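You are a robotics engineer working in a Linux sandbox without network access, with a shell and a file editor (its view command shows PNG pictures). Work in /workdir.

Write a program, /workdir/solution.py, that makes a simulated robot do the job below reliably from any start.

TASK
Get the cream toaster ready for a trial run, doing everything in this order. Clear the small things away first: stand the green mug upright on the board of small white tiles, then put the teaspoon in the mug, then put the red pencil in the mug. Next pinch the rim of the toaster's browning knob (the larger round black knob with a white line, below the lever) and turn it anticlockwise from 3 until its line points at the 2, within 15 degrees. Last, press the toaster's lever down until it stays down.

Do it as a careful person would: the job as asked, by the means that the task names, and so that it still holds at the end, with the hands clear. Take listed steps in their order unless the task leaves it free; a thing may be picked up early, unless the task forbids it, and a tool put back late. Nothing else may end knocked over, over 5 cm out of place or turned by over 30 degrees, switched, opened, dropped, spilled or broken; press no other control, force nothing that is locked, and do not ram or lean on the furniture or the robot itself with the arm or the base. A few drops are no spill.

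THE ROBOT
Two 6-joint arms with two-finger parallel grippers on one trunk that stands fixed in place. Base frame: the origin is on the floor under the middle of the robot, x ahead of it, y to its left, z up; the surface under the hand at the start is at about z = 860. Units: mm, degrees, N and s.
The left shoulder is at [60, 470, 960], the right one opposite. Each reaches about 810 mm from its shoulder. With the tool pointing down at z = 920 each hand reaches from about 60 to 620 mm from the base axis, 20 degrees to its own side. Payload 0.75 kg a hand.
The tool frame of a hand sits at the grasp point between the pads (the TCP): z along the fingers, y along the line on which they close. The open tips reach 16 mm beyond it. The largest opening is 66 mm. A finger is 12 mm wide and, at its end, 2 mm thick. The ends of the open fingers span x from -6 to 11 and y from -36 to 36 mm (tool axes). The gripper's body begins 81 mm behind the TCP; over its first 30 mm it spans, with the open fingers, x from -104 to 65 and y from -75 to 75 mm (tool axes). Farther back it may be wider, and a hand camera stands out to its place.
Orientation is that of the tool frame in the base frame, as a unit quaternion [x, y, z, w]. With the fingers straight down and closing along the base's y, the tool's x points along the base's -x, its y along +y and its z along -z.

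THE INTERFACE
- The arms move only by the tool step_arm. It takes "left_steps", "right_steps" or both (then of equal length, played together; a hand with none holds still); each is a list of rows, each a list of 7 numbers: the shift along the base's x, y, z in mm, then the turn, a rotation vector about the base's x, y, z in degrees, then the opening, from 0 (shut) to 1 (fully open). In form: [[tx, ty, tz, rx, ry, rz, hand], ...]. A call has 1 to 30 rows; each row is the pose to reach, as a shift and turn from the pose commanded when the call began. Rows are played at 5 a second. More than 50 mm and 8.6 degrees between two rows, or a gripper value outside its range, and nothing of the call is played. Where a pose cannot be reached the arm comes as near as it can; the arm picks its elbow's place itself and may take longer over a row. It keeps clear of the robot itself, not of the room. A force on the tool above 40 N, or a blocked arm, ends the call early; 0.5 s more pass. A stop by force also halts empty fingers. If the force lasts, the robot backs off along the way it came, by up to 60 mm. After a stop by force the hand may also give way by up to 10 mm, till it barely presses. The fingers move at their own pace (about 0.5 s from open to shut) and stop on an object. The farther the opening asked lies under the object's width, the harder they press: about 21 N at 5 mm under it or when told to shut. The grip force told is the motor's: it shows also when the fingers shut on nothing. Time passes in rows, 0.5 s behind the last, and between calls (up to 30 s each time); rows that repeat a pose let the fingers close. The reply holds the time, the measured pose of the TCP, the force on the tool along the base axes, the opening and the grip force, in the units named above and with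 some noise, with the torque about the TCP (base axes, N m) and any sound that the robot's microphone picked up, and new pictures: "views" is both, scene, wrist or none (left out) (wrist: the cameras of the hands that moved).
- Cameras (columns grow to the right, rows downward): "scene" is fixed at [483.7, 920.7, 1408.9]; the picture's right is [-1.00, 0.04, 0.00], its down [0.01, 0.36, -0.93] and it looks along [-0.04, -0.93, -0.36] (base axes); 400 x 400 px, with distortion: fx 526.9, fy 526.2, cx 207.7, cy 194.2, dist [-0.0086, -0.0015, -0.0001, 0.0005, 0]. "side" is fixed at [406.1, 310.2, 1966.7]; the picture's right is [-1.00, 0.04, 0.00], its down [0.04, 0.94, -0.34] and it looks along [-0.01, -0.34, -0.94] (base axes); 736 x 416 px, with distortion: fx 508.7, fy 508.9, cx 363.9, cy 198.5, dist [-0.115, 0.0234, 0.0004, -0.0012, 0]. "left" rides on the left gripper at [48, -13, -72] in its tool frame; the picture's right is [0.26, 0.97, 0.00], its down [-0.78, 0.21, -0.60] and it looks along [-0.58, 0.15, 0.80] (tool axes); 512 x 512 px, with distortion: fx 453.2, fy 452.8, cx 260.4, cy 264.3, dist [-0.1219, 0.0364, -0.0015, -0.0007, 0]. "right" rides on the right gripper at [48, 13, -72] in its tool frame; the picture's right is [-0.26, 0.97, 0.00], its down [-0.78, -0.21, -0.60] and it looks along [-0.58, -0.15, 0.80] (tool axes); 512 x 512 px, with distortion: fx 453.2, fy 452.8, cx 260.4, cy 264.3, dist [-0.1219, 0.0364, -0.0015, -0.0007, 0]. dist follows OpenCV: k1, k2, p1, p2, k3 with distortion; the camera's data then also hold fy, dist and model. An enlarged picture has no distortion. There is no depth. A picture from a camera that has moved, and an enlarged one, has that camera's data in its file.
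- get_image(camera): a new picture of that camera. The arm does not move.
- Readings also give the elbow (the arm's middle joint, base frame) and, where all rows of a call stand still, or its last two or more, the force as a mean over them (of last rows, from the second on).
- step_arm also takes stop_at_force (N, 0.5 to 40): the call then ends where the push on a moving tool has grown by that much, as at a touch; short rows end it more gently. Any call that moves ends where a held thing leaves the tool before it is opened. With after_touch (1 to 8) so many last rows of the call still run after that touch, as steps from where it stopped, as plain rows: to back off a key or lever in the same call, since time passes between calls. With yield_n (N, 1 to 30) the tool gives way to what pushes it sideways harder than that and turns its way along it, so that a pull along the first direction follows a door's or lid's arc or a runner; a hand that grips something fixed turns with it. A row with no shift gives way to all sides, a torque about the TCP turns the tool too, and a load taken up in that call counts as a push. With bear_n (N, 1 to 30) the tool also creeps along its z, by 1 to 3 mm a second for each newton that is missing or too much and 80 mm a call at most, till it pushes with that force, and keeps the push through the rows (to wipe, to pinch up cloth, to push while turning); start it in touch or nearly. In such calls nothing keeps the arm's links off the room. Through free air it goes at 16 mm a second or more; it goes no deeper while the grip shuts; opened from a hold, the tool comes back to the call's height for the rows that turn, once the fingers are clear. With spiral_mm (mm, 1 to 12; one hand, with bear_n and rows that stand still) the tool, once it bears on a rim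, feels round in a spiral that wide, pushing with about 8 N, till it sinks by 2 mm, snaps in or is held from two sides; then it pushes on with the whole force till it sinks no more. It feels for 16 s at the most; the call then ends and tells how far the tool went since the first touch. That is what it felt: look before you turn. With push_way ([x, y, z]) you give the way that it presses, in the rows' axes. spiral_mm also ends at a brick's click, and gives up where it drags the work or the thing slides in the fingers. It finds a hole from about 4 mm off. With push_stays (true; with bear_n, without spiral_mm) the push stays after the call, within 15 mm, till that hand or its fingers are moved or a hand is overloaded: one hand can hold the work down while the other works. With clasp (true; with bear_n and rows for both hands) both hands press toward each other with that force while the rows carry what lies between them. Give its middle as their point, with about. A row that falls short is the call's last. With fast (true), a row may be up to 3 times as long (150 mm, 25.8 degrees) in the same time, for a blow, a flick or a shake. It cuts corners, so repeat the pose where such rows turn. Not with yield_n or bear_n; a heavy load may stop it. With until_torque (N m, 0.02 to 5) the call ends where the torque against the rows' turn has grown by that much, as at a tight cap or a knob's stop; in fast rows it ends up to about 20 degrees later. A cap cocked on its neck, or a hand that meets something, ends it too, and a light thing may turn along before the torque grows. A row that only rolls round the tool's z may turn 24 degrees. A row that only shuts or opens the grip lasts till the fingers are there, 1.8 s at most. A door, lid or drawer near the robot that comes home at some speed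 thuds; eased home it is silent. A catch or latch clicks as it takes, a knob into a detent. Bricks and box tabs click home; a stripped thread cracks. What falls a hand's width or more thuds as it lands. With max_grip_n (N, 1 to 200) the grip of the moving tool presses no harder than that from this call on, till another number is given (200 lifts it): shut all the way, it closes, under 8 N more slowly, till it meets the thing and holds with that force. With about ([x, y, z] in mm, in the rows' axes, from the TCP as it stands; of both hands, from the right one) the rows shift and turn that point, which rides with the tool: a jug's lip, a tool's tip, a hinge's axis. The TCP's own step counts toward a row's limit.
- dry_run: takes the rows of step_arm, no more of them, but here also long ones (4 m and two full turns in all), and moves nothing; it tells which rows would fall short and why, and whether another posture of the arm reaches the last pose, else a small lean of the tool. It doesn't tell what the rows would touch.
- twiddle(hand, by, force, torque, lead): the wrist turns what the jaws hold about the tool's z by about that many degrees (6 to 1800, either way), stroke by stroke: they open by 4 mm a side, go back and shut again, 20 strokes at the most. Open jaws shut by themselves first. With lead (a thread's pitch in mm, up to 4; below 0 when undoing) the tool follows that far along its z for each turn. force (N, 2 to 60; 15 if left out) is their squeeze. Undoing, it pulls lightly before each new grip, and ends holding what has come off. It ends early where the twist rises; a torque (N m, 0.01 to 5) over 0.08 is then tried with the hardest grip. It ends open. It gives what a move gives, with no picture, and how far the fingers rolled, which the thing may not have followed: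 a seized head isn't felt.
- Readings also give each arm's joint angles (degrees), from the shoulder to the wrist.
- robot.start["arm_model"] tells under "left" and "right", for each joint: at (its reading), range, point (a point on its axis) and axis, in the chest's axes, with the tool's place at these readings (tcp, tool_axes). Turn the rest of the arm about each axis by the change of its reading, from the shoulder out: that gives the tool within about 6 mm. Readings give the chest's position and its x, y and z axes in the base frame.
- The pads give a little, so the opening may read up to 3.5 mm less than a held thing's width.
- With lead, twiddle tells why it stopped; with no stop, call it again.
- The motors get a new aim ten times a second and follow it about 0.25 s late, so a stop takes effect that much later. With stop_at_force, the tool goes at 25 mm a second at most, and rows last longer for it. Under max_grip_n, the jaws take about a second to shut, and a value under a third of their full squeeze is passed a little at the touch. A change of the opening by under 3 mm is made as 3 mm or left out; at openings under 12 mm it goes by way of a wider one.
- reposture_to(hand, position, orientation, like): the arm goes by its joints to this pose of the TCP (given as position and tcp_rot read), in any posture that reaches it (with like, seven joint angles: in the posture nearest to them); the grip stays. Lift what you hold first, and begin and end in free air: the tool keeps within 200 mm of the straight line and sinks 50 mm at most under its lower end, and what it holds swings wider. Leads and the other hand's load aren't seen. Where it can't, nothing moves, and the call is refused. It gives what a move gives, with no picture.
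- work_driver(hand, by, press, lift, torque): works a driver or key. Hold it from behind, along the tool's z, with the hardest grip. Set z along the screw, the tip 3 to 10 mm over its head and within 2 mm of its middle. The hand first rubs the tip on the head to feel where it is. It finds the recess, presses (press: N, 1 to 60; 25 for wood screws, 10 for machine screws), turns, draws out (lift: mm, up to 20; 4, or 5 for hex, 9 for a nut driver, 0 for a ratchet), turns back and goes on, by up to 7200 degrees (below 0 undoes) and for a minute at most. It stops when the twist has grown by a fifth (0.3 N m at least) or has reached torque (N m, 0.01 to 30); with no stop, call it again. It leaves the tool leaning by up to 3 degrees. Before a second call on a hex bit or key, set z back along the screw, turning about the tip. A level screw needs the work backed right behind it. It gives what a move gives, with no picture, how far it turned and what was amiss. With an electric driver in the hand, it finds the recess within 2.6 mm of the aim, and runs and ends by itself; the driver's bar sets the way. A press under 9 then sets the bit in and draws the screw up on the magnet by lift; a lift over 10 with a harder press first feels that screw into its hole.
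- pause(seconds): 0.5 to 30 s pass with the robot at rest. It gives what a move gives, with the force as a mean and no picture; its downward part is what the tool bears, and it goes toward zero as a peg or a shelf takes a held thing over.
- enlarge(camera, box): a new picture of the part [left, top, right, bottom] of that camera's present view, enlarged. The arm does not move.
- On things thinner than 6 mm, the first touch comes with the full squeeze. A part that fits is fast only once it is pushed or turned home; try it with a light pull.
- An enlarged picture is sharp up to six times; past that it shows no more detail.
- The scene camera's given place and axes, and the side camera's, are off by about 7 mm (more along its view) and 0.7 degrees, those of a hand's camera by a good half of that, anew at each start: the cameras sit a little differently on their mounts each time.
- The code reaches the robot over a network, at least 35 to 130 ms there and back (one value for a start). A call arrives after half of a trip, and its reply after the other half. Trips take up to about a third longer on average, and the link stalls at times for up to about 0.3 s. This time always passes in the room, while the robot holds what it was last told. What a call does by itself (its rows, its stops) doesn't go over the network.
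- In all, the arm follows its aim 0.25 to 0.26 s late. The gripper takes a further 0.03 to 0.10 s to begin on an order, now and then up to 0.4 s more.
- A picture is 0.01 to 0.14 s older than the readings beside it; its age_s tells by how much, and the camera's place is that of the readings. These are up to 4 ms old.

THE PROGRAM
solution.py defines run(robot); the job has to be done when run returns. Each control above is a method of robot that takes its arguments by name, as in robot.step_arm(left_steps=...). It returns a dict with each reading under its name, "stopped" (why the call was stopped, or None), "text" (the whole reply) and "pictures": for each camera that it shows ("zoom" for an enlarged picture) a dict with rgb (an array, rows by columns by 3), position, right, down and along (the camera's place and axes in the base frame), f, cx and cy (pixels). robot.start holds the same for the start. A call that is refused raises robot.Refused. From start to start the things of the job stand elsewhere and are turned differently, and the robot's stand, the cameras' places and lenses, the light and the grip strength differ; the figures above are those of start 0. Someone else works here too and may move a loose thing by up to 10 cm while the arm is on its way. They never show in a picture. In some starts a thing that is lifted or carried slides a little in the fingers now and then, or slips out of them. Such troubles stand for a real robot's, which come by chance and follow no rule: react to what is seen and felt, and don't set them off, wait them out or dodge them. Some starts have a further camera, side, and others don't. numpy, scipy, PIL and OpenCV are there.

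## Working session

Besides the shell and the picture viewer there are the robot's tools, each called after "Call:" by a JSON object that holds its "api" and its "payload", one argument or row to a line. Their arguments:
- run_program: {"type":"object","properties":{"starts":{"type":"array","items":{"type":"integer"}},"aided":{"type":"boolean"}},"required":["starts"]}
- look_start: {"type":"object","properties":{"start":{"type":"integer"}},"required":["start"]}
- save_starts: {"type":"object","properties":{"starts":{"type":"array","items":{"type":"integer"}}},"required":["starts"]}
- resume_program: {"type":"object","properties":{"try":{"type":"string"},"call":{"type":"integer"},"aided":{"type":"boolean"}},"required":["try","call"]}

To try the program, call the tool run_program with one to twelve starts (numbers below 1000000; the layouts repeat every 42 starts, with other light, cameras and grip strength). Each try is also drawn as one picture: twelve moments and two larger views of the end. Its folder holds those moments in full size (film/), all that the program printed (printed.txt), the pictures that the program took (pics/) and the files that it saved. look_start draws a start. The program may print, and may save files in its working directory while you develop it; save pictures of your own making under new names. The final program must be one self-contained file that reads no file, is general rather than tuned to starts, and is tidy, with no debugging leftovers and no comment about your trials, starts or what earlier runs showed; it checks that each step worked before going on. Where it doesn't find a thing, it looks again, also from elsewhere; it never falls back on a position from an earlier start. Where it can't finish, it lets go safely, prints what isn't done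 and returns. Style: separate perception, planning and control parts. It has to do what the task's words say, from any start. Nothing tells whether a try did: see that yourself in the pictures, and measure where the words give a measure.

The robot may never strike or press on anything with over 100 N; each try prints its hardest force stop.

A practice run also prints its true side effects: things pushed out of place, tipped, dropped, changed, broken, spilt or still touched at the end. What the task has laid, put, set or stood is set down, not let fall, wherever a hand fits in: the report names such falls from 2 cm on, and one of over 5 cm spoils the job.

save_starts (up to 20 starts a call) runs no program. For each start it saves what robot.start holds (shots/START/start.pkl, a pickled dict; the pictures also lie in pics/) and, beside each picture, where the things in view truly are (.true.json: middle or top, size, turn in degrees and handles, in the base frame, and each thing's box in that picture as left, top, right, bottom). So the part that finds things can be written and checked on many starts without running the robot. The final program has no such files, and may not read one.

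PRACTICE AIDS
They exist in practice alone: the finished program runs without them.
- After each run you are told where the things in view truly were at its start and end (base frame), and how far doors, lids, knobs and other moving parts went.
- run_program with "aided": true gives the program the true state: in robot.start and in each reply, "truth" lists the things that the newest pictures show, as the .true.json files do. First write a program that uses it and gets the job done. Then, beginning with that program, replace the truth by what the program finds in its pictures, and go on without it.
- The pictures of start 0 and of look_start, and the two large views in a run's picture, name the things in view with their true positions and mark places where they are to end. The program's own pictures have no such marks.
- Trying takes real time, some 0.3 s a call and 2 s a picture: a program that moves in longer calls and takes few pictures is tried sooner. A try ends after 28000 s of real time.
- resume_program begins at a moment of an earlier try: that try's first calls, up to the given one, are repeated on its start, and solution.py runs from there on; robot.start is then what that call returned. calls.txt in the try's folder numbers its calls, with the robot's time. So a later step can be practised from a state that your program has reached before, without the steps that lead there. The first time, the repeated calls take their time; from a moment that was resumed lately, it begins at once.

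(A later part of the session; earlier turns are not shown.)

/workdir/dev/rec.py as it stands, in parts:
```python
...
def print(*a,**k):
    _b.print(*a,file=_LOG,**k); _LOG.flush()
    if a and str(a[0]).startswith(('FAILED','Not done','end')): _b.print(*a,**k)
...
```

View /workdir/v/a.png

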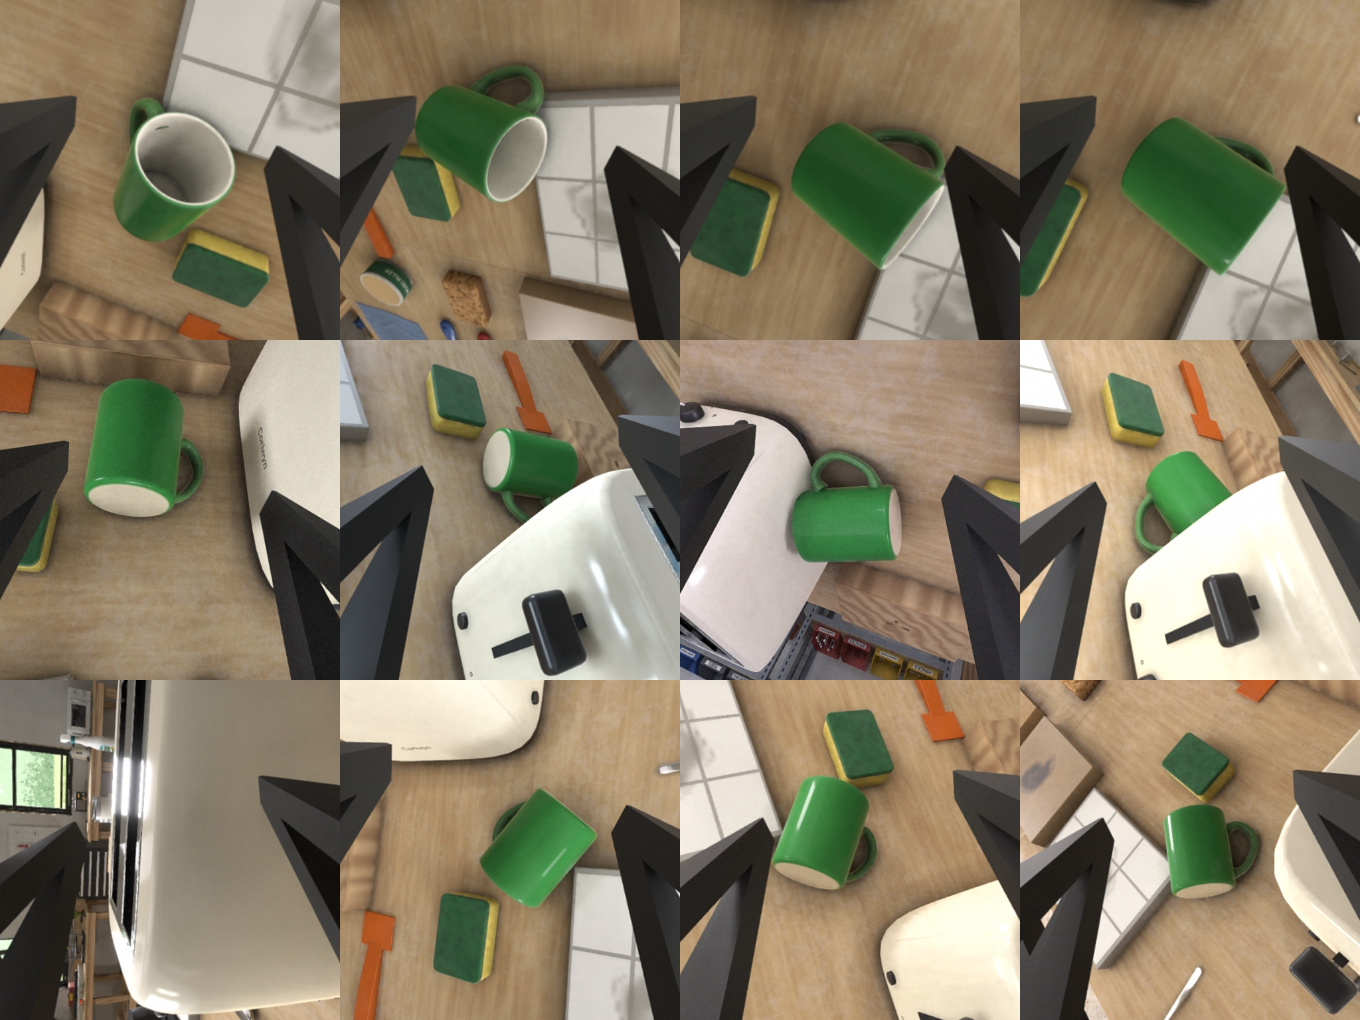

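```bash
cd /workdir; cat > solution.py <<'E'
import numpy as np
def run(robot):
    def show(r):
        t=[t for t in r.get('truth') or [] if t['name']=='mug']
        print(r['time'],r['left_position'],r['left_grip_width'],r['left_gripper_force'],(t[0]['centre'],t[0].get('tilt')) if t else None,str(r['stopped'])[:50])
    for k in range(16):
        r=robot.step_arm(left_steps=[[0,0,15,0,0,0,0] if k<4 else [-4,4,0,0,0,0,0]],views='scene'); show(r)
        if r['stopped']: break
    show(robot.get_image(camera='scene')|{'time':0,'left_position':0,'left_grip_width':0,'left_gripper_force':0,'stopped':0})
E
```

```text
(no output)
```

Call:
{"api": "resume_program", "payload": {
  "try": "030_start13",
  "call": 46,
  "aided": true
}}

```text
start 13: the program ran to its end; ended at 142 s after 15 calls; force stops 0; side effects: mug was let fall 5 cm into its place; picture: runs/032_start13/film.png
truly, at the start (base frame, mm): mug middle [559.0, 97.0, 907.0], turned -163.0 degrees; tile sample board middle [378.0, 241.0, 871.0], turned -87.0 degrees; teaspoon middle [339.0, -12.0, 867.0], turned -145.0 degrees; pencil middle [416.0, -235.0, 864.0], turned 145.0 degrees; toaster browning dial middle [552.0, -92.0, 898.0], turned to 100.0 degrees (shut 0.0, open 250.0); toaster lever middle [661.0, -62.0, 986.0], slid to -0.0 (shut 0.0, open 76.0); toaster cancel button middle [555.0, -32.0, 898.0], slid to -0.0 (shut 0.0, open 2.0)
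truly, at the end (base frame, mm): mug middle [544.0, 136.0, 911.0], turned -147.0 degrees; tile sample board middle [378.0, 241.0, 871.0], turned -87.0 degrees; teaspoon middle [339.0, -12.0, 867.0], turned -145.0 degrees; pencil middle [416.0, -235.0, 864.0], turned 145.0 degrees; toaster lever middle [661.0, -62.0, 986.0], slid to -0.0 (shut 0.0, open 76.0); grout sponge middle [620.0, 238.0, 876.0]; toaster middle [692.0, -62.0, 955.0], turned -90.0 degrees; plastic spreader middle [780.0, 336.0, 868.0], turned -90.0 degrees; dented board middle [870.0, 138.0, 882.0], turned -90.0 degrees; sanding block middle [620.0, 490.0, 875.0], turned -90.0 degrees; marked panel middle [420.0, 528.0, 875.0], turned -90.0 degrees; wood filler tub middle [800.0, 500.0, 880.0], turned -90.0 degrees
truly, parts that move: toaster browning dial turns from 0 (shut) to 250 (open) degrees: 100 at the start, 100 to 100 on the way, 100 at the end; toaster lever slides from 0 (shut) to 76 (open) mm: -0 at the start, -0 to -0 on the way, -0 at the end; toaster cancel button slides from 0 (shut) to 2 (open) mm: -0 at the start, -0 to -0 on the way, -0 at the end; vacuum lifter plunger slides from 0 (shut) to 20 (open) mm: -0 at the start, -0 to -0 on the way, -0 at the end
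130.8 [599.9, 135.6, 968.0] 5.6 28.4 ([561.0, 96.0, 914.0], 2) None
131.6 [600.4, 135.2, 981.4] 5.6 28.3 ([563.0, 95.0, 927.0], 2) None
132.4 [601.2, 135.1, 997.2] 5.6 28.1 ([564.0, 95.0, 942.0], 3) None
133.2 [601.3, 135.4, 1012.4] 5.6 28.2 ([564.0, 95.0, 958.0], 3) None
134.1 [598.6, 137.0, 1011.6] 5.6 28.1 ([561.0, 97.0, 957.0], 2) None
134.9 [593.7, 140.6, 1012.2] 5.2 28.3 ([556.0, 101.0, 957.0], 3) None
135.7 [590.4, 144.7, 1012.9] 5.2 28.7 ([553.0, 105.0, 958.0], 3) None
136.5 [586.2, 149.2, 1012.9] 5.2 27.6 ([549.0, 109.0, 958.0], 3) None
137.3 [582.9, 152.9, 1014.5] 5.2 27.9 ([545.0, 113.0, 960.0], 3) None
138.2 [579.4, 157.5, 1015.1] 5.2 28.0 ([542.0, 118.0, 960.0], 3) None
139.0 [574.7, 160.9, 1015.6] 5.2 28.2 ([537.0, 121.0, 961.0], 3) None
139.8 [571.3, 165.2, 1016.3] 5.2 27.7 ([534.0, 125.0, 961.0], 3) None
140.6 [567.4, 169.1, 1017.5] 5.2 27.9 ([530.0, 130.0, 963.0], 3) None
142.2 [562.1, 172.4, 1025.8] 0.0 21.8 ([530.0, 147.0, 911.0], 14) stopped in row 1 (left hand): the held thing left 
0 0 0 0 ([544.0, 143.0, 910.0], 3) 0
```

```bash
cd /workdir; ls; wc -l src/*.py; cat final.sh build.sh
```

```text
build.sh
camerr.py
dev
final.sh
mont.py
pics
runs
shots
solution.py
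src
start0
stats0.py
v
  173 src/p1_base.py
  415 src/p2_vision.py
  236 src/p3_plan.py
  203 src/p3b_grasps.py
  207 src/p4_control.py
  516 src/p5_task.py
 1750 total
#!/bin/bash
# the program without development lines -> solution.py
cd /workdir; cat src/p1_base.py src/p2_vision.py src/p3_plan.py src/p3b_grasps.py src/p4_control.py src/p5_task.py | grep -v -E "^\s*(report\(|peek\(|print\(')" > solution.py; python -c "import solution"; rm -rf __pycache__; wc -l solution.py
#!/bin/bash
# usage: build.sh [extra file]  -> solution.py
cd /workdir; BASE="src/p1_base.py src/p2_vision.py src/p3_plan.py src/p3b_grasps.py src/p4_control.py src/p5_task.py"
cat $BASE ${@} > solution.py; cat $BASE > dev/lib.py
```

```bash
cd /workdir; cat src/p1_base.py src/p5_task.py
```

```text
"""Get the toaster ready: mug on the tile board, spoon and pencil in the mug, knob to 2, lever down.

Units are mm, degrees and N. A pose is a 4x4 matrix in the base frame; most helpers also take stacks of them.
"""
from collections import namedtuple
from contextlib import suppress
from functools import partial

import cv2
import numpy as np
from scipy.optimize import least_squares
from scipy.spatial import ConvexHull
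from scipy.spatial.transform import Rotation

# ======================================================================================================
# Sizes of the things
# ======================================================================================================

BENCH = 860.0                   # height of the bench top
CLUTTER = 35.0                  # low things on the bench stay under this height
WORK_AREA = (260, 800, -500, 480)

BOARD_HALF = (120.0, 90.0)
BOARD_HEIGHT = 22.0
TILE_PITCH = (77.0, 59.0)
GROUT = 3.8

# The mug's frame lies in the middle of its foot, with x towards the handle.
MUG_RADIUS = 39.0
MUG_HEIGHT = 95.0
MUG_WALL = 4.0
MUG_FLOOR = 7.0
MUG_HANDLE = 77.0

# The toaster's frame lies on the bench under the knob, with x into the toaster.
TOASTER_MIDDLE = (141.0, 30.0)
TOASTER_HALF = (134.0, 85.0)
TOASTER_HEIGHT = 190.0
TOASTER_FACE = 6.5
KNOB_HEIGHT = 37.5
KNOB_FRONT = -4.5
KNOB_RADIUS = 11.3
KNOB_GOAL = 50.0                # the numeral 2, clockwise from the top
BUTTON_ASIDE = 60.0
LEVER_ASIDE = 30.0
LEVER_FRONT = -16.0
LEVER_TOP = 162.0
LEVER_TRAVEL = 76.0

# Lengthwise place, half width and height of the lying spoon (bowl ahead) and of the pencil's red part.
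SPOON_SHAPE = np.array([(-70, 2.2, 1.5), (-66, 4.4, 1.5), (-58, 4.6, 1.5), (-45, 4.2, 2.5), (-25, 3.3, 5), (0, 2.5, 8.5),
                        (21, 2.3, 11.5), (26, 4.3, 10), (30, 8.2, 10), (35, 11.7, 9.5), (41, 13.7, 9.5), (47, 14.2, 9.5),
                        (54, 13.6, 9.5), (60, 11.7, 9.5), (66, 7.6, 10), (70, 2, 10)])
PENCIL_SHAPE = np.array([(-70, 3.6, 3.6), (70, 3.6, 3.6)])

# Half a stick's length, where along it to pinch, the height of its axis, the yaws under which it looks the same,
# and the cues by which it shows on the bench and inside the mug.
Stick = namedtuple("Stick", "half pinch axis likenesses shape cue cue_inside")
STICKS = {"spoon": Stick(70.0, -44.0, 6.0, (0,), SPOON_SHAPE, "slim", "streak"),
          "pencil": Stick(86.0, -52.0, 3.6, (0, 180), PENCIL_SHAPE, "red", "red")}


# ======================================================================================================
# Geometry
# ======================================================================================================

def identity(shape=()):
    return np.tile(np.eye(4), tuple(shape) + (1, 1))


def turn(axis, degrees):
    """Rotation about the x, y or z axis."""
    angle = np.radians(degrees)
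    i, j = {"x": (1, 2), "y": (2, 0), "z": (0, 1)}[axis]
    pose = identity(np.shape(angle))
    pose[..., i, i] = pose[..., j, j] = np.cos(angle)
    pose[..., j, i] = np.sin(angle)
    pose[..., i, j] = -np.sin(angle)
    return pose


def shift(x=0.0, y=0.0, z=0.0):
    vector = np.stack(np.broadcast_arrays(x, y, z), -1)
    pose = identity(vector.shape[:-1])
    pose[..., :3, 3] = vector
    return pose


def placed(x, y, z, yaw):
    return shift(x, y, z) @ turn("z", yaw)


def from_step(step):
    """The pose of a shift followed by a rotation vector."""
    pose = shift(*step[:3])
    pose[:3, :3] = Rotation.from_rotvec(step[3:], degrees=True).as_matrix()
    return pose


def step_between(start, end):
    """Shift and rotation vector, along the base axes, that lead from one pose to another."""
    change = end[..., :3, :3] @ np.swapaxes(start[..., :3, :3], -1, -2)
    return np.concatenate([origin(end) - origin(start), Rotation.from_matrix(change).as_rotvec(degrees=True)], -1)


def stepped(pose, step):
    """The pose after a shift and a rotation about its own origin, both along the base axes."""
    result = from_step(step) @ pose
    result[:3, 3] = origin(pose) + step[:3]
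    return result


def origin(pose):
    return pose[..., :3, 3]


def yaw_of(pose):
    return np.degrees(np.arctan2(pose[..., 1, 0], pose[..., 0, 0]))


def inverse(pose):
    result = identity(pose.shape[:-2])
    result[..., :3, :3] = np.swapaxes(pose[..., :3, :3], -1, -2)
    result[..., :3, 3] = -(origin(pose)[..., None, :] @ pose[..., :3, :3])[..., 0, :]
    return result


def carry(pose, points):
    """Points given in a pose's frame, in the frame that the pose is given in."""
    return np.asarray(points, float) @ np.swapaxes(pose[..., :3, :3], -1, -2) + origin(pose)[..., None, :]


def raised(pose, height):
    return shift(z=height) @ pose


def backed(pose, distance):
    return pose @ shift(z=-distance)


def pointing(azimuth, pitch, roll=0.0):
    """Orientation whose z points along an azimuth, pitched down; unrolled, a hand's camera is underneath."""
    return turn("z", azimuth) @ turn("y", pitch) @ turn("x", roll) @ turn("y", 90.0)


def norm(vectors):
    return np.linalg.norm(vectors, axis=-1)


def wrapped(degrees):
    return (degrees + 180.0) % 360.0 - 180.0


def grid(*axes):
    """All combinations of the given values, one to a row."""
    return np.stack(np.meshgrid(*axes, indexing="ij"), -1).reshape(-1, len(axes)).astype(float)


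def ramp(values, zero, one):
    return np.clip((values - zero) / (one - zero), 0.0, 1.0)


# The frame of a fallen mug lies on the ground under its foot, with x towards its mouth; this leads to the mug's own.
ON_ITS_SIDE = shift(z=MUG_RADIUS) @ turn("y", 90.0)


class Setback(Exception):
    """An attempt did not work out; the step may be tried again."""


class Blocked(Setback):
    """A move ended because the force on the tool read too high."""



# ======================================================================================================
# Looking and travelling
# ======================================================================================================

# How a thing is spotted from afar and measured from near: finder and least score for each, by how much its yaw may
# differ from the one expected, the points that have to show, and the near view's distance, elevation and azimuths.
Sight = namedtuple("Sight", "spot hint measure sure slew points wish")
ALL_ROUND = (0, 360)
TOASTER_POINTS = np.array([(-5, -15, 24), (-5, -15, 52), (-5, 15, 24), (0, 68, 37), (0, 30, 80), (0, 30, 120), (-16, 30, 162)])
find_spoon, find_pencil = (partial(find_stick, STICKS[name]) for name in ("spoon", "pencil"))
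SIGHTS = {
    "board": Sight(find_board, 0.5, find_board, 0.5, 180, grid((-110, 0, 110), (-80, 0, 80), [0]), (320, 68, ALL_ROUND)),
    "mug": Sight(find_mug, 0.42, find_mug, 0.48, 180, rings([46], (45, MUG_HEIGHT), 8), (240, 62, ALL_ROUND)),
    "spoon": Sight(find_spoon, 0.3, find_spoon, 0.56, 180, grid(np.linspace(-78, 78, 9), (-8, 8), [0]), (250, 80, ALL_ROUND)),
    "pencil": Sight(find_pencil, 0.1, find_pencil, 0.55, 180, grid(np.linspace(-92, 92, 9), (-4, 4), [0]), (270, 80, ALL_ROUND)),
    "toaster": Sight(find_toaster_top, 0.55, find_toaster, 0.5, 9, TOASTER_POINTS, (240, 25, (-25, 25))),
}
ON_TILES = SIGHTS["spoon"]._replace(spot=find_spoon_on_tiles, hint=0.38, measure=find_spoon_on_tiles, sure=0.48)


class Workplace:
    """Both arms, what is known of the things on the bench, and the looking and travelling between them."""

    def __init__(self, robot):
        self.robot = robot
        self.arms = [Arm(robot, side) for side in ("left", "right")]
        self.active = None
        self.poses = {}
        self.guesses = {}
        self.filled = 0.0       # how far things stick out of the mug
        self.scene_tints = []
        picture = robot.start["pictures"]["scene"]
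        self.first_view = View(picture, camera_pose(picture), self.scene_tints)

    def room(self, arm):
        return room_around(arm.chain, self.poses, self.filled)

    def ground(self, x, y):
        """Height of the surface that a thing would lie on."""
        if "board" not in self.poses:
            return level(BENCH)(x, y)
        local = carry(inverse(self.poses["board"]), np.c_[x, y, 0 * x])
        return BENCH + BOARD_HEIGHT * (np.abs(local[:, :2]) < BOARD_HALF).all(1)

    def doubt(self, name, guess=None):
        """Stop trusting a thing's pose, and keep it or a better guess as the first place to look."""
        last = self.poses.pop(name, None)
        self.guesses[name] = last if guess is None else guess

    # -------------------------------------------------------------------------------------- travelling

    def travel(self, arm, joints, room=None):
        """Take an arm to a posture by a free route, with the other arm out of the way."""
        if self.active is not arm:
            self.clear_hands()
        self.active = arm
        route = plan_route(arm.chain, room or self.room(arm), arm.joints, joints, arm.opening, arm.load)
        arm.follow(route[1:], 150.0 if len(arm.load) else 200.0)

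    def park(self, arm):
        arm.follow(plan_route(arm.chain, self.room(arm), arm.joints, PARKED, arm.opening)[1:], 230.0)
        self.active = None

    def clear_hands(self):
        if self.active is not None:
            self.park(self.active)

    # -------------------------------------------------------------------------------------- looking

    def look(self, arms, points, wish):
        """A view of some points by the arm that gets one best."""
        options = []
        for arm in arms:
            joints, shortfall = viewpoints(arm.chain, self.room(arm), points, wish)
            cost = shortfall + 0.5 * effort(arm.joints, joints)
            options += [(cost.min(), arm, joints[cost.argmin()])] if len(cost) else []
        if not options:
            raise Setback("there is no place to look from")
        _, arm, joints = min(options, key=lambda option: option[0])
        self.travel(arm, joints)
        if arm.opening < FULL_OPENING:
            arm.grip(FULL_OPENING)
        return arm.view()

    def scene_view(self):
        return View(self.robot.get_image(camera="scene")["pictures"]["scene"], self.first_view.pose, self.scene_tints)

    def confirm_mug(self):
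        """Make sure that the scene camera does not show the mug elsewhere than it is thought to be."""
        view, place = self.scene_view(), origin(self.poses["mug"])
        elsewhere, best = find_mug(view, area_around(place, 130), self.ground)
        report('confirm mug',view,elsewhere,best)
        if best > SIGHTS["mug"].hint and norm(origin(elsewhere) - place) > 22:
            if find_mug(view, area_around(place, 4), self.ground)[1] < 0.8 * best:
                self.poses["mug"] = elsewhere
                raise Setback("the mug is no longer where it was")

    def overviews(self):
        """Views that cover the work area: the scene camera's, and a sweep of the hands' cameras in between."""
        yield self.first_view
        yield self.scene_view()
        for spot in grid((400, 620), (-120, -330, 100, 330), [BENCH]):
            with suppress(Setback):
                yield self.look(self.arms, spot + grid((-90, 90), (-90, 90), [0]), (380, 70, ALL_ROUND))
                yield self.scene_view()

    def hints_on_tiles(self):
        board = self.poses["board"]
        for azimuth in (0, 120, 240, 60):
            with suppress(Setback):
                view = self.look(self.arms, carry(board, SIGHTS["board"].points), (300, 72, (azimuth - 50, azimuth + 50)))
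                pose, score = ON_TILES.spot(view, area_around(origin(board), 165), self.ground)
                report('tiles spoon',view,pose,score)
                if score > ON_TILES.hint:
                    yield pose, ON_TILES

    def hints(self, name):
        """Rough poses of a thing, each with the sight that is to confirm it.

        First comes the last one known, then clear sightings as they are made, and then the best faint ones.
        """
        sight, last = SIGHTS[name], self.poses.get(name, self.guesses.get(name))
        if last is not None:
            yield last, sight
            self.doubt(name, last)
            if name == "spoon":
                yield from self.hints_on_tiles()
        faint = []
        for view in self.overviews():
            pose, score = sight.spot(view, WORK_AREA, self.ground)
            report('hint '+name,view,pose,score)
            if score > sight.hint:
                yield pose, sight
            elif pose is not None:
                faint.append((score, pose))
        for _ in range(4):
            if faint:
                _, best = max(faint, key=lambda sighting: sighting[0])
                faint = [(score, pose) for score, pose in faint if norm(origin(pose) - origin(best)) > 30]
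                yield best, sight

    def locate(self, name, arms=None):
        """Measure a thing's pose from near, with all of it in view; returns the view."""
        for guess, sight in self.hints(name):
            distance, elevation, azimuths = sight.wish
            for share_in_view in (0.99, 0.9, 0.75):
                try:
                    view = self.look(arms or self.arms, carry(guess, sight.points), (distance, elevation, azimuths + yaw_of(guess)))
                except Setback:
                    break
                pose, score = sight.measure(view, area_around(origin(guess), 140), self.ground)
                report(name,view,pose,score)
                if score < 0.6 * sight.sure:
                    break
                plausible = score > sight.sure and abs(wrapped(yaw_of(pose) - yaw_of(guess))) <= sight.slew
                if plausible and view.shows(carry(pose, sight.points)).mean() > share_in_view:
                    self.poses[name] = pose
                    return view
                guess = pose
        raise Setback(f"the {name} was not found")

    def on_bench(self, name):
        return self.poses[name][2, 3] < BENCH + BOARD_HEIGHT / 2

    def known(self, name):
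        """A thing's pose, looked for only if it is in doubt."""
        if name not in self.poses:
            self.locate(name)
        return self.poses[name]

    def sight_board(self, arm, board, tried):
        """A sighting of the board from the posture that adds most to those tried; None if it does not show well."""
        sight = SIGHTS["board"]
        joints, shortfall = viewpoints(arm.chain, self.room(arm), carry(board, sight.points), sight.wish)
        if len(tried) >= 18 or not len(joints):
            raise Setback("the tile board does not show well enough to calibrate the arms")
        some = np.argsort(shortfall)[:400]
        joints, shortfall = joints[some], shortfall[some]
        worth = most_telling(arm.chain, joints, tried, board) - shortfall / 50 - effort(arm.joints, joints) / 60
        self.travel(arm, joints[worth.argmax()])
        tried.append(arm.joints)
        view = arm.view()
        seen, score = find_board(view, area_around(origin(board), 130))
< truncated lines 359-360 >
... seen @ turn("z", 180.0 * (abs(wrapped(yaw_of(seen) - yaw_of(board))) > 90)))
        return (arm.chain, arm.readings, inverse(view.pose) @ seen) if score > 0.3 and seen is not None else None

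    def calibrate(self):
        """Show the tile board to each hand's camera from several postures, and correct arms and cameras by it."""
        board, sightings = next((pose for pose, _ in self.hints("board")), None), []
        if board is None:
            raise Setback("the tile board was not found")
        for arm in self.arms:
            tried, misfits = [], []
            while sum(s[0] is arm.chain and misfit < 4 for s, misfit in zip(sightings, misfits)) < 5:
                sighting = self.sight_board(arm, board, tried)
                if sighting is not None:
                    sightings.append(sighting)
                    board, misfits = calibrate([each.chain for each in self.arms], sightings, board)
                    if (misfits > 12).sum() >= 3:
                        self.first_view = self.scene_view()
                        raise Setback("the tile board was moved during the calibration")
        print('  misfits',misfits)
        self.poses["board"] = board
        seen, score = find_board(self.first_view, area_around(origin(board), 100))
        if score > SIGHTS["board"].hint:
            self.first_view.pose = swivelled(self.first_view.pose, origin(seen), origin(board))


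# ======================================================================================================
# The job
# ======================================================================================================

ATTEMPTS = 5
Held = namedtuple("Held", "name hold source")       # a thing in the hand, and the tool pose that took it


class Job(Workplace):
    """The steps of the job, each with its check."""

    def __init__(self, robot):
        super().__init__(robot)
        self.held = None
        self.brought = set()        # the sticks that have set out for the mug

    def least_cost(self, planner):
        return min(planner(arm.chain, self.room(arm)).cost for arm in self.arms)

    def best_plan(self, planner, what, arms=None):
        """The arm for which a planner finds the cheapest plan, and that plan."""
        plans = [(arm, planner(arm.chain, self.room(arm))) for arm in arms or self.arms]
        arm, plan = min(plans, key=lambda pair: pair[1].cost)
        if not np.isfinite(plan.cost):
            raise Setback(f"no hand can reach to {what}")
        print('  plan',what,arm.side,round(plan.cost),'tilt %.0f lean %.0f'%(np.degrees(np.arccos(-plan.hold[2,2])),np.degrees(np.arccos(min(1,plan.stations[0][2,2])))),arm.chain.solve(plan.stations[0]@plan.hold).round())
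        return arm, plan

    def poise(self, arm, pose, opening):
        """Bring the hand exactly to a pose in free air."""
        self.travel(arm, arm.chain.solve(pose))
        arm.grip(opening)
        arm.settle(pose, 1.5)

    def pinch(self, arm, name, least, most):
        width = arm.grip(0.0)
        print('  width',width)
        if not least < width < most:
            raise Setback(f"the fingers did not get hold of the {name}")

    def let_go(self, arm, opening):
        arm.grip(opening)
        arm.load, self.held = (), None

    def mug_offset(self, view):
        """How far a close view shows the mug from where it is thought to be."""
        mug = self.poses["mug"]
        if view.shows(carry(mug, rings([MUG_RADIUS], [MUG_HEIGHT]))).mean() < 0.25:
            self.confirm_mug()
            return identity()
        seen, share = find_rim(view, mug, 12)
        report('rim mug',view,seen,share)
        if share < 0.33:
            self.doubt("mug")
            raise Setback("the mug is no longer where it was")
        return shift(*(origin(seen) - origin(mug)))

    # -------------------------------------------------------------------------------------- mug

    def move_mug(self):
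        def planner(chain, room):
            return plan_mug_move(chain, room.without("mug", "contents"), self.poses["mug"], goal)

        goal = origin(self.known("board"))
        self.locate("mug")
        arm, plan = self.best_plan(planner, "carry the mug")
        pick, lifted, *carrying, place = plan.stations @ plan.hold
        self.poise(arm, hovering(pick), RIM_OPENING)
        offset = self.mug_offset(arm.view())
        arm.glide(raised(offset @ pick, 28), offset @ pick, speed=50.0)
        arm.settle(offset @ pick, 1.5)
        self.pinch(arm, "mug", 0.3, 18)
        arm.load = [(*carry(inverse(plan.hold), [(0, 0, MUG_HEIGHT / 2)])[0], 62)]
        self.held = Held("mug", plan.hold, offset @ pick)
        peek(self,arm,'gripped')
        arm.glide(offset @ lifted, *carrying, speed=110.0)
        peek(self,arm,'carried')
        arm.feel_to(place, early=20.0)
        peek(self,arm,'down')
        self.let_go(arm, RIM_OPENING)
        self.poses["mug"] = plan.stations[-1]
        arm.glide(raised(place, 28), hovering(place))

    def mug_within_board(self):
        local = origin(inverse(self.known("board")) @ self.known("mug"))
        return (np.abs(local[:2]) < np.array(BOARD_HALF) - MUG_RADIUS).all()

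    def mug_on_board(self):
        tiles = grid(np.linspace(-105, 105, 15), np.linspace(-75, 75, 11), [0])
        if bare(self.locate("mug"), carry(self.known("board"), tiles)).mean() > 0.06:
            self.locate("board")
            self.locate("mug")
        return self.mug_within_board()

    # -------------------------------------------------------------------------------------- spoon and pencil

    def take_stick(self, arm, name, plan):
        pick = plan.stations[0] @ plan.hold
        self.poise(arm, hovering(pick), STICK_OPENING)
        if self.on_bench(name) and not stick_lies_at(STICKS[name], arm.view(), plan.stations[0]):
            raise Setback(f"the {name} is no longer where it was")
        arm.glide(raised(pick, 24))
        arm.feel_to(pick)
        self.pinch(arm, name, 1.5, 13)
        arm.load, self.held = stick_balls(STICKS[name], plan.hold), Held(name, plan.hold, pick)
        arm.glide(raised(pick, STICK_LIFT))
        peek(self,arm,'lifted')

    def rake_stick(self, name, planner):
        arm, plan = self.best_plan(planner, f"draw the {name} out")
        start, *_, end = plan.stations @ plan.hold
        self.poise(arm, hovering(start), 0.0)
        arm.glide(raised(start, 28), start, end, hovering(end), speed=45.0, free=False)
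        self.poses[name] = plan.stations[-1]

    def relay_stick(self, name):
        """Bring a stick to where a hand can take it in a hold that is fit for the mug."""
        stick, pose, mug = STICKS[name], self.poses[name], self.poses["mug"]
        places = free_places(self.room(self.arms[0]), stick, self.poses)
        onward = np.min([direct_costs(arm.chain, self.room(arm), stick, places, mug)[0] for arm in self.arms], (0, 2, 3))

        def planner(chain, room):
            return plan_stick_relay(chain, room, stick, pose, places, onward)

        raking = partial(plan_stick_rake, stick=stick, pose=pose)
        if self.least_cost(raking) + RAKE_COST < self.least_cost(planner):
            return self.rake_stick(name, raking)
        arm, plan = self.best_plan(planner, f"shift the {name}")
        footprint = grid(np.linspace(-stick.half, stick.half, 9), (-18, 0, 18), [0])
        view = self.look([arm], carry(plan.stations[-1], footprint), (340, 75, ALL_ROUND))
        points = carry(places, footprint)
        freed = Block(pose, (stick.half + 15, 25), BENCH + 1).distance(points) < 0
        onward[~(bare(view, points) | freed).all(1)] += 100
        arm, plan = self.best_plan(planner, f"shift the {name}")

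        self.take_stick(arm, name, plan)
        place = plan.stations[-1] @ plan.hold
        self.travel(arm, arm.chain.solve(raised(place, STICK_LIFT)))
        arm.feel_to(place)
        self.let_go(arm, STICK_OPENING)
        self.poses[name] = plan.stations[-1]
        arm.glide(raised(place, 28), hovering(place))

    def move_stick(self, name):
        def planner(chain, room):
            return plan_stick_move(chain, room, STICKS[name], self.poses[name], self.poses["mug"])

        if not self.mug_within_board():
            self.move_mug()
            self.locate("mug")
        self.locate(name)
        for _ in range(2):
            if not self.on_bench(name) or self.least_cost(planner) > RELAY_COST:
                self.relay_stick(name)
                self.locate(name)
        arm, plan = self.best_plan(planner, f"put the {name} in the mug")
        self.take_stick(arm, name, plan)
        self.brought.add(name)
        above, halfway, inside = plan.stations[1:] @ plan.hold
        self.travel(arm, arm.chain.solve(above))
        arm.settle(above, 2.5)
        self.confirm_mug()
        peek(self,arm,'above',above)
        try:
            arm.glide(halfway, inside, speed=60.0, free=False)
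        except Blocked:
            arm.glide(above, free=False)
            raise
        peek(self,arm,'inside',inside)
        self.let_go(arm, 26.0)
        self.filled = 1.8 * STICKS[name].half - MUG_HEIGHT
        arm.glide(raised(backed(inside, 50), 25))

    def stick_in_mug(self, name):
        """Whether a stick shows inside the mug; one that leans towards the camera needs a view from another side."""
        if name not in self.brought:
            return False
        sight, view = SIGHTS["mug"], self.locate("mug")
        for views_left in (2, 1, 0):
            mug, _ = find_rim(view, self.poses["mug"], 5)
            clearness = stick_inside(view, mug, STICKS[name].cue_inside)
            print('  inside',name,round(clearness,2),in_mug(name))
            if clearness > 0.52 or not views_left:
                return clearness > 0.52
            x, y, _ = origin(mug) - view.eye
            view = self.look(self.arms, carry(mug, sight.points), (250, 70, np.degrees(np.arctan2(y, x)) + (70, 290)))

    # -------------------------------------------------------------------------------------- toaster

    def knob_error(self, arms=None):
        """How far the knob has still to be turned clockwise."""
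        for _ in range(3):
            angle = knob_angle(self.locate("toaster", arms), self.poses["toaster"])
            print('  knob',angle)
            if angle is not None:
                return wrapped(KNOB_GOAL - angle)
        raise Setback("the knob's line does not show")

    def turn_knob(self):
        def planner(chain, room):
            return plan_knob_turn(chain, room.without("knobs", "lever", floor=BENCH), self.poses["toaster"], by)

        by = -50.0
        self.known("toaster")
        arm, _ = self.best_plan(planner, "turn the knob")
        by = self.knob_error([arm])
        _, plan = self.best_plan(planner, "turn the knob", [arm])
        turning = plan.stations @ plan.hold
        start = turning[0]
        self.poise(arm, raised(backed(start, 40), 45), KNOB_OPENING)
        arm.glide(backed(start, 35), backed(start, 10))
        arm.settle(backed(start, 10))
        turning = arm.feel_to(start, self.poses["toaster"][:3, 0], early=0.0, beyond=-1.5) @ turning
        self.pinch(arm, "knob", 17, 26)
        arm.glide(*turning[1:], speed=50.0, free=False)
        arm.grip(KNOB_OPENING)
        arm.glide(backed(turning[-1], 35), raised(backed(turning[-1], 40), 45))

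    def knob_at_two(self):
        return abs(self.knob_error()) < 8

    def press_lever(self):
        def planner(chain, room):
            return plan_lever_press(chain, room.without("lever"), self.poses["toaster"])

        self.known("toaster")
        arm, _ = self.best_plan(planner, "press the lever")
        if arm is not self.active:
            self.locate("toaster", [arm])
        _, plan = self.best_plan(planner, "press the lever", [arm])
        above, touch = plan.stations[:2] @ plan.hold
        self.poise(arm, backed(above, 30), 0.0)
        arm.glide(above, raised(touch, 5))
        arm.settle(raised(touch, 5))
        arm.push_down(touch, LEVER_TRAVEL)
        arm.glide(raised(touch, 30 - LEVER_TRAVEL), backed(above, 30), free=False)

    def lever_down(self):
        drop = lever_drop(self.locate("toaster"), self.poses["toaster"])
        print('  lever',drop)
        return drop is not None and drop > 0.8 * LEVER_TRAVEL

    # -------------------------------------------------------------------------------------- the whole

    def put_back(self, arm):
        """Set the held thing down where it was taken from, unless it has slipped out."""
        name, _, source = self.held
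        room = self.room(arm).without("mug", "handle", "contents") if name == "mug" else None
        for _ in range(ATTEMPTS):
            with suppress(Setback):
                if len(arm.load):
                    self.travel(arm, arm.chain.solve(raised(source, 60)), room)
                    arm.feel_to(source, early=12.0)
                return

    def recover(self):
        """Free the hand that was at work."""
        arm = self.active
        if arm is None:
            return
        if self.held is not None:
            self.put_back(arm)
            last_seen = arm.pose @ inverse(self.held.hold)
            x, y, _ = origin(last_seen)
            self.doubt(self.held.name, placed(x, y, self.ground(x, y)[0], yaw_of(last_seen)))
        with suppress(Setback):
            self.let_go(arm, max(arm.opening, RIM_OPENING))
            arm.glide(raised(backed(arm.pose, 20), 45), free=False)

    def achieve(self, attempt, check):
        """Try a step until its check passes."""
        for _ in range(ATTEMPTS):
            try:
                attempt()
            except Setback as trouble:
                print(f"Setback: {trouble}.")
                self.recover()
            with suppress(Setback):
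                if check():
                    return True
        return False

    def prepare(self):
        for arm in self.arms:
            self.park(arm)
        self.calibrate()

    def steps(self):
        return [("getting the bearings", self.prepare, lambda: "board" in self.poses),
                ("finding the toaster", lambda: self.locate("toaster"), lambda: "toaster" in self.poses),
                ("standing the mug on the tile board", self.move_mug, self.mug_on_board),
                ("putting the teaspoon in the mug", lambda: self.move_stick("spoon"), lambda: self.stick_in_mug("spoon")),
                ("putting the pencil in the mug", lambda: self.move_stick("pencil"), lambda: self.stick_in_mug("pencil")),
                ("turning the knob to 2", self.turn_knob, self.knob_at_two),
                ("pressing the lever down", self.press_lever, self.lever_down)]


def run(robot):
    job = Job(robot)
    steps = job.steps()
    while steps and job.achieve(*steps[0][1:]):
        steps.pop(0)
    with suppress(Setback):
        job.clear_hands()
    print("Not done: " + "; ".join(step[0] for step in steps) + "." if steps else "The toaster is ready.")
```

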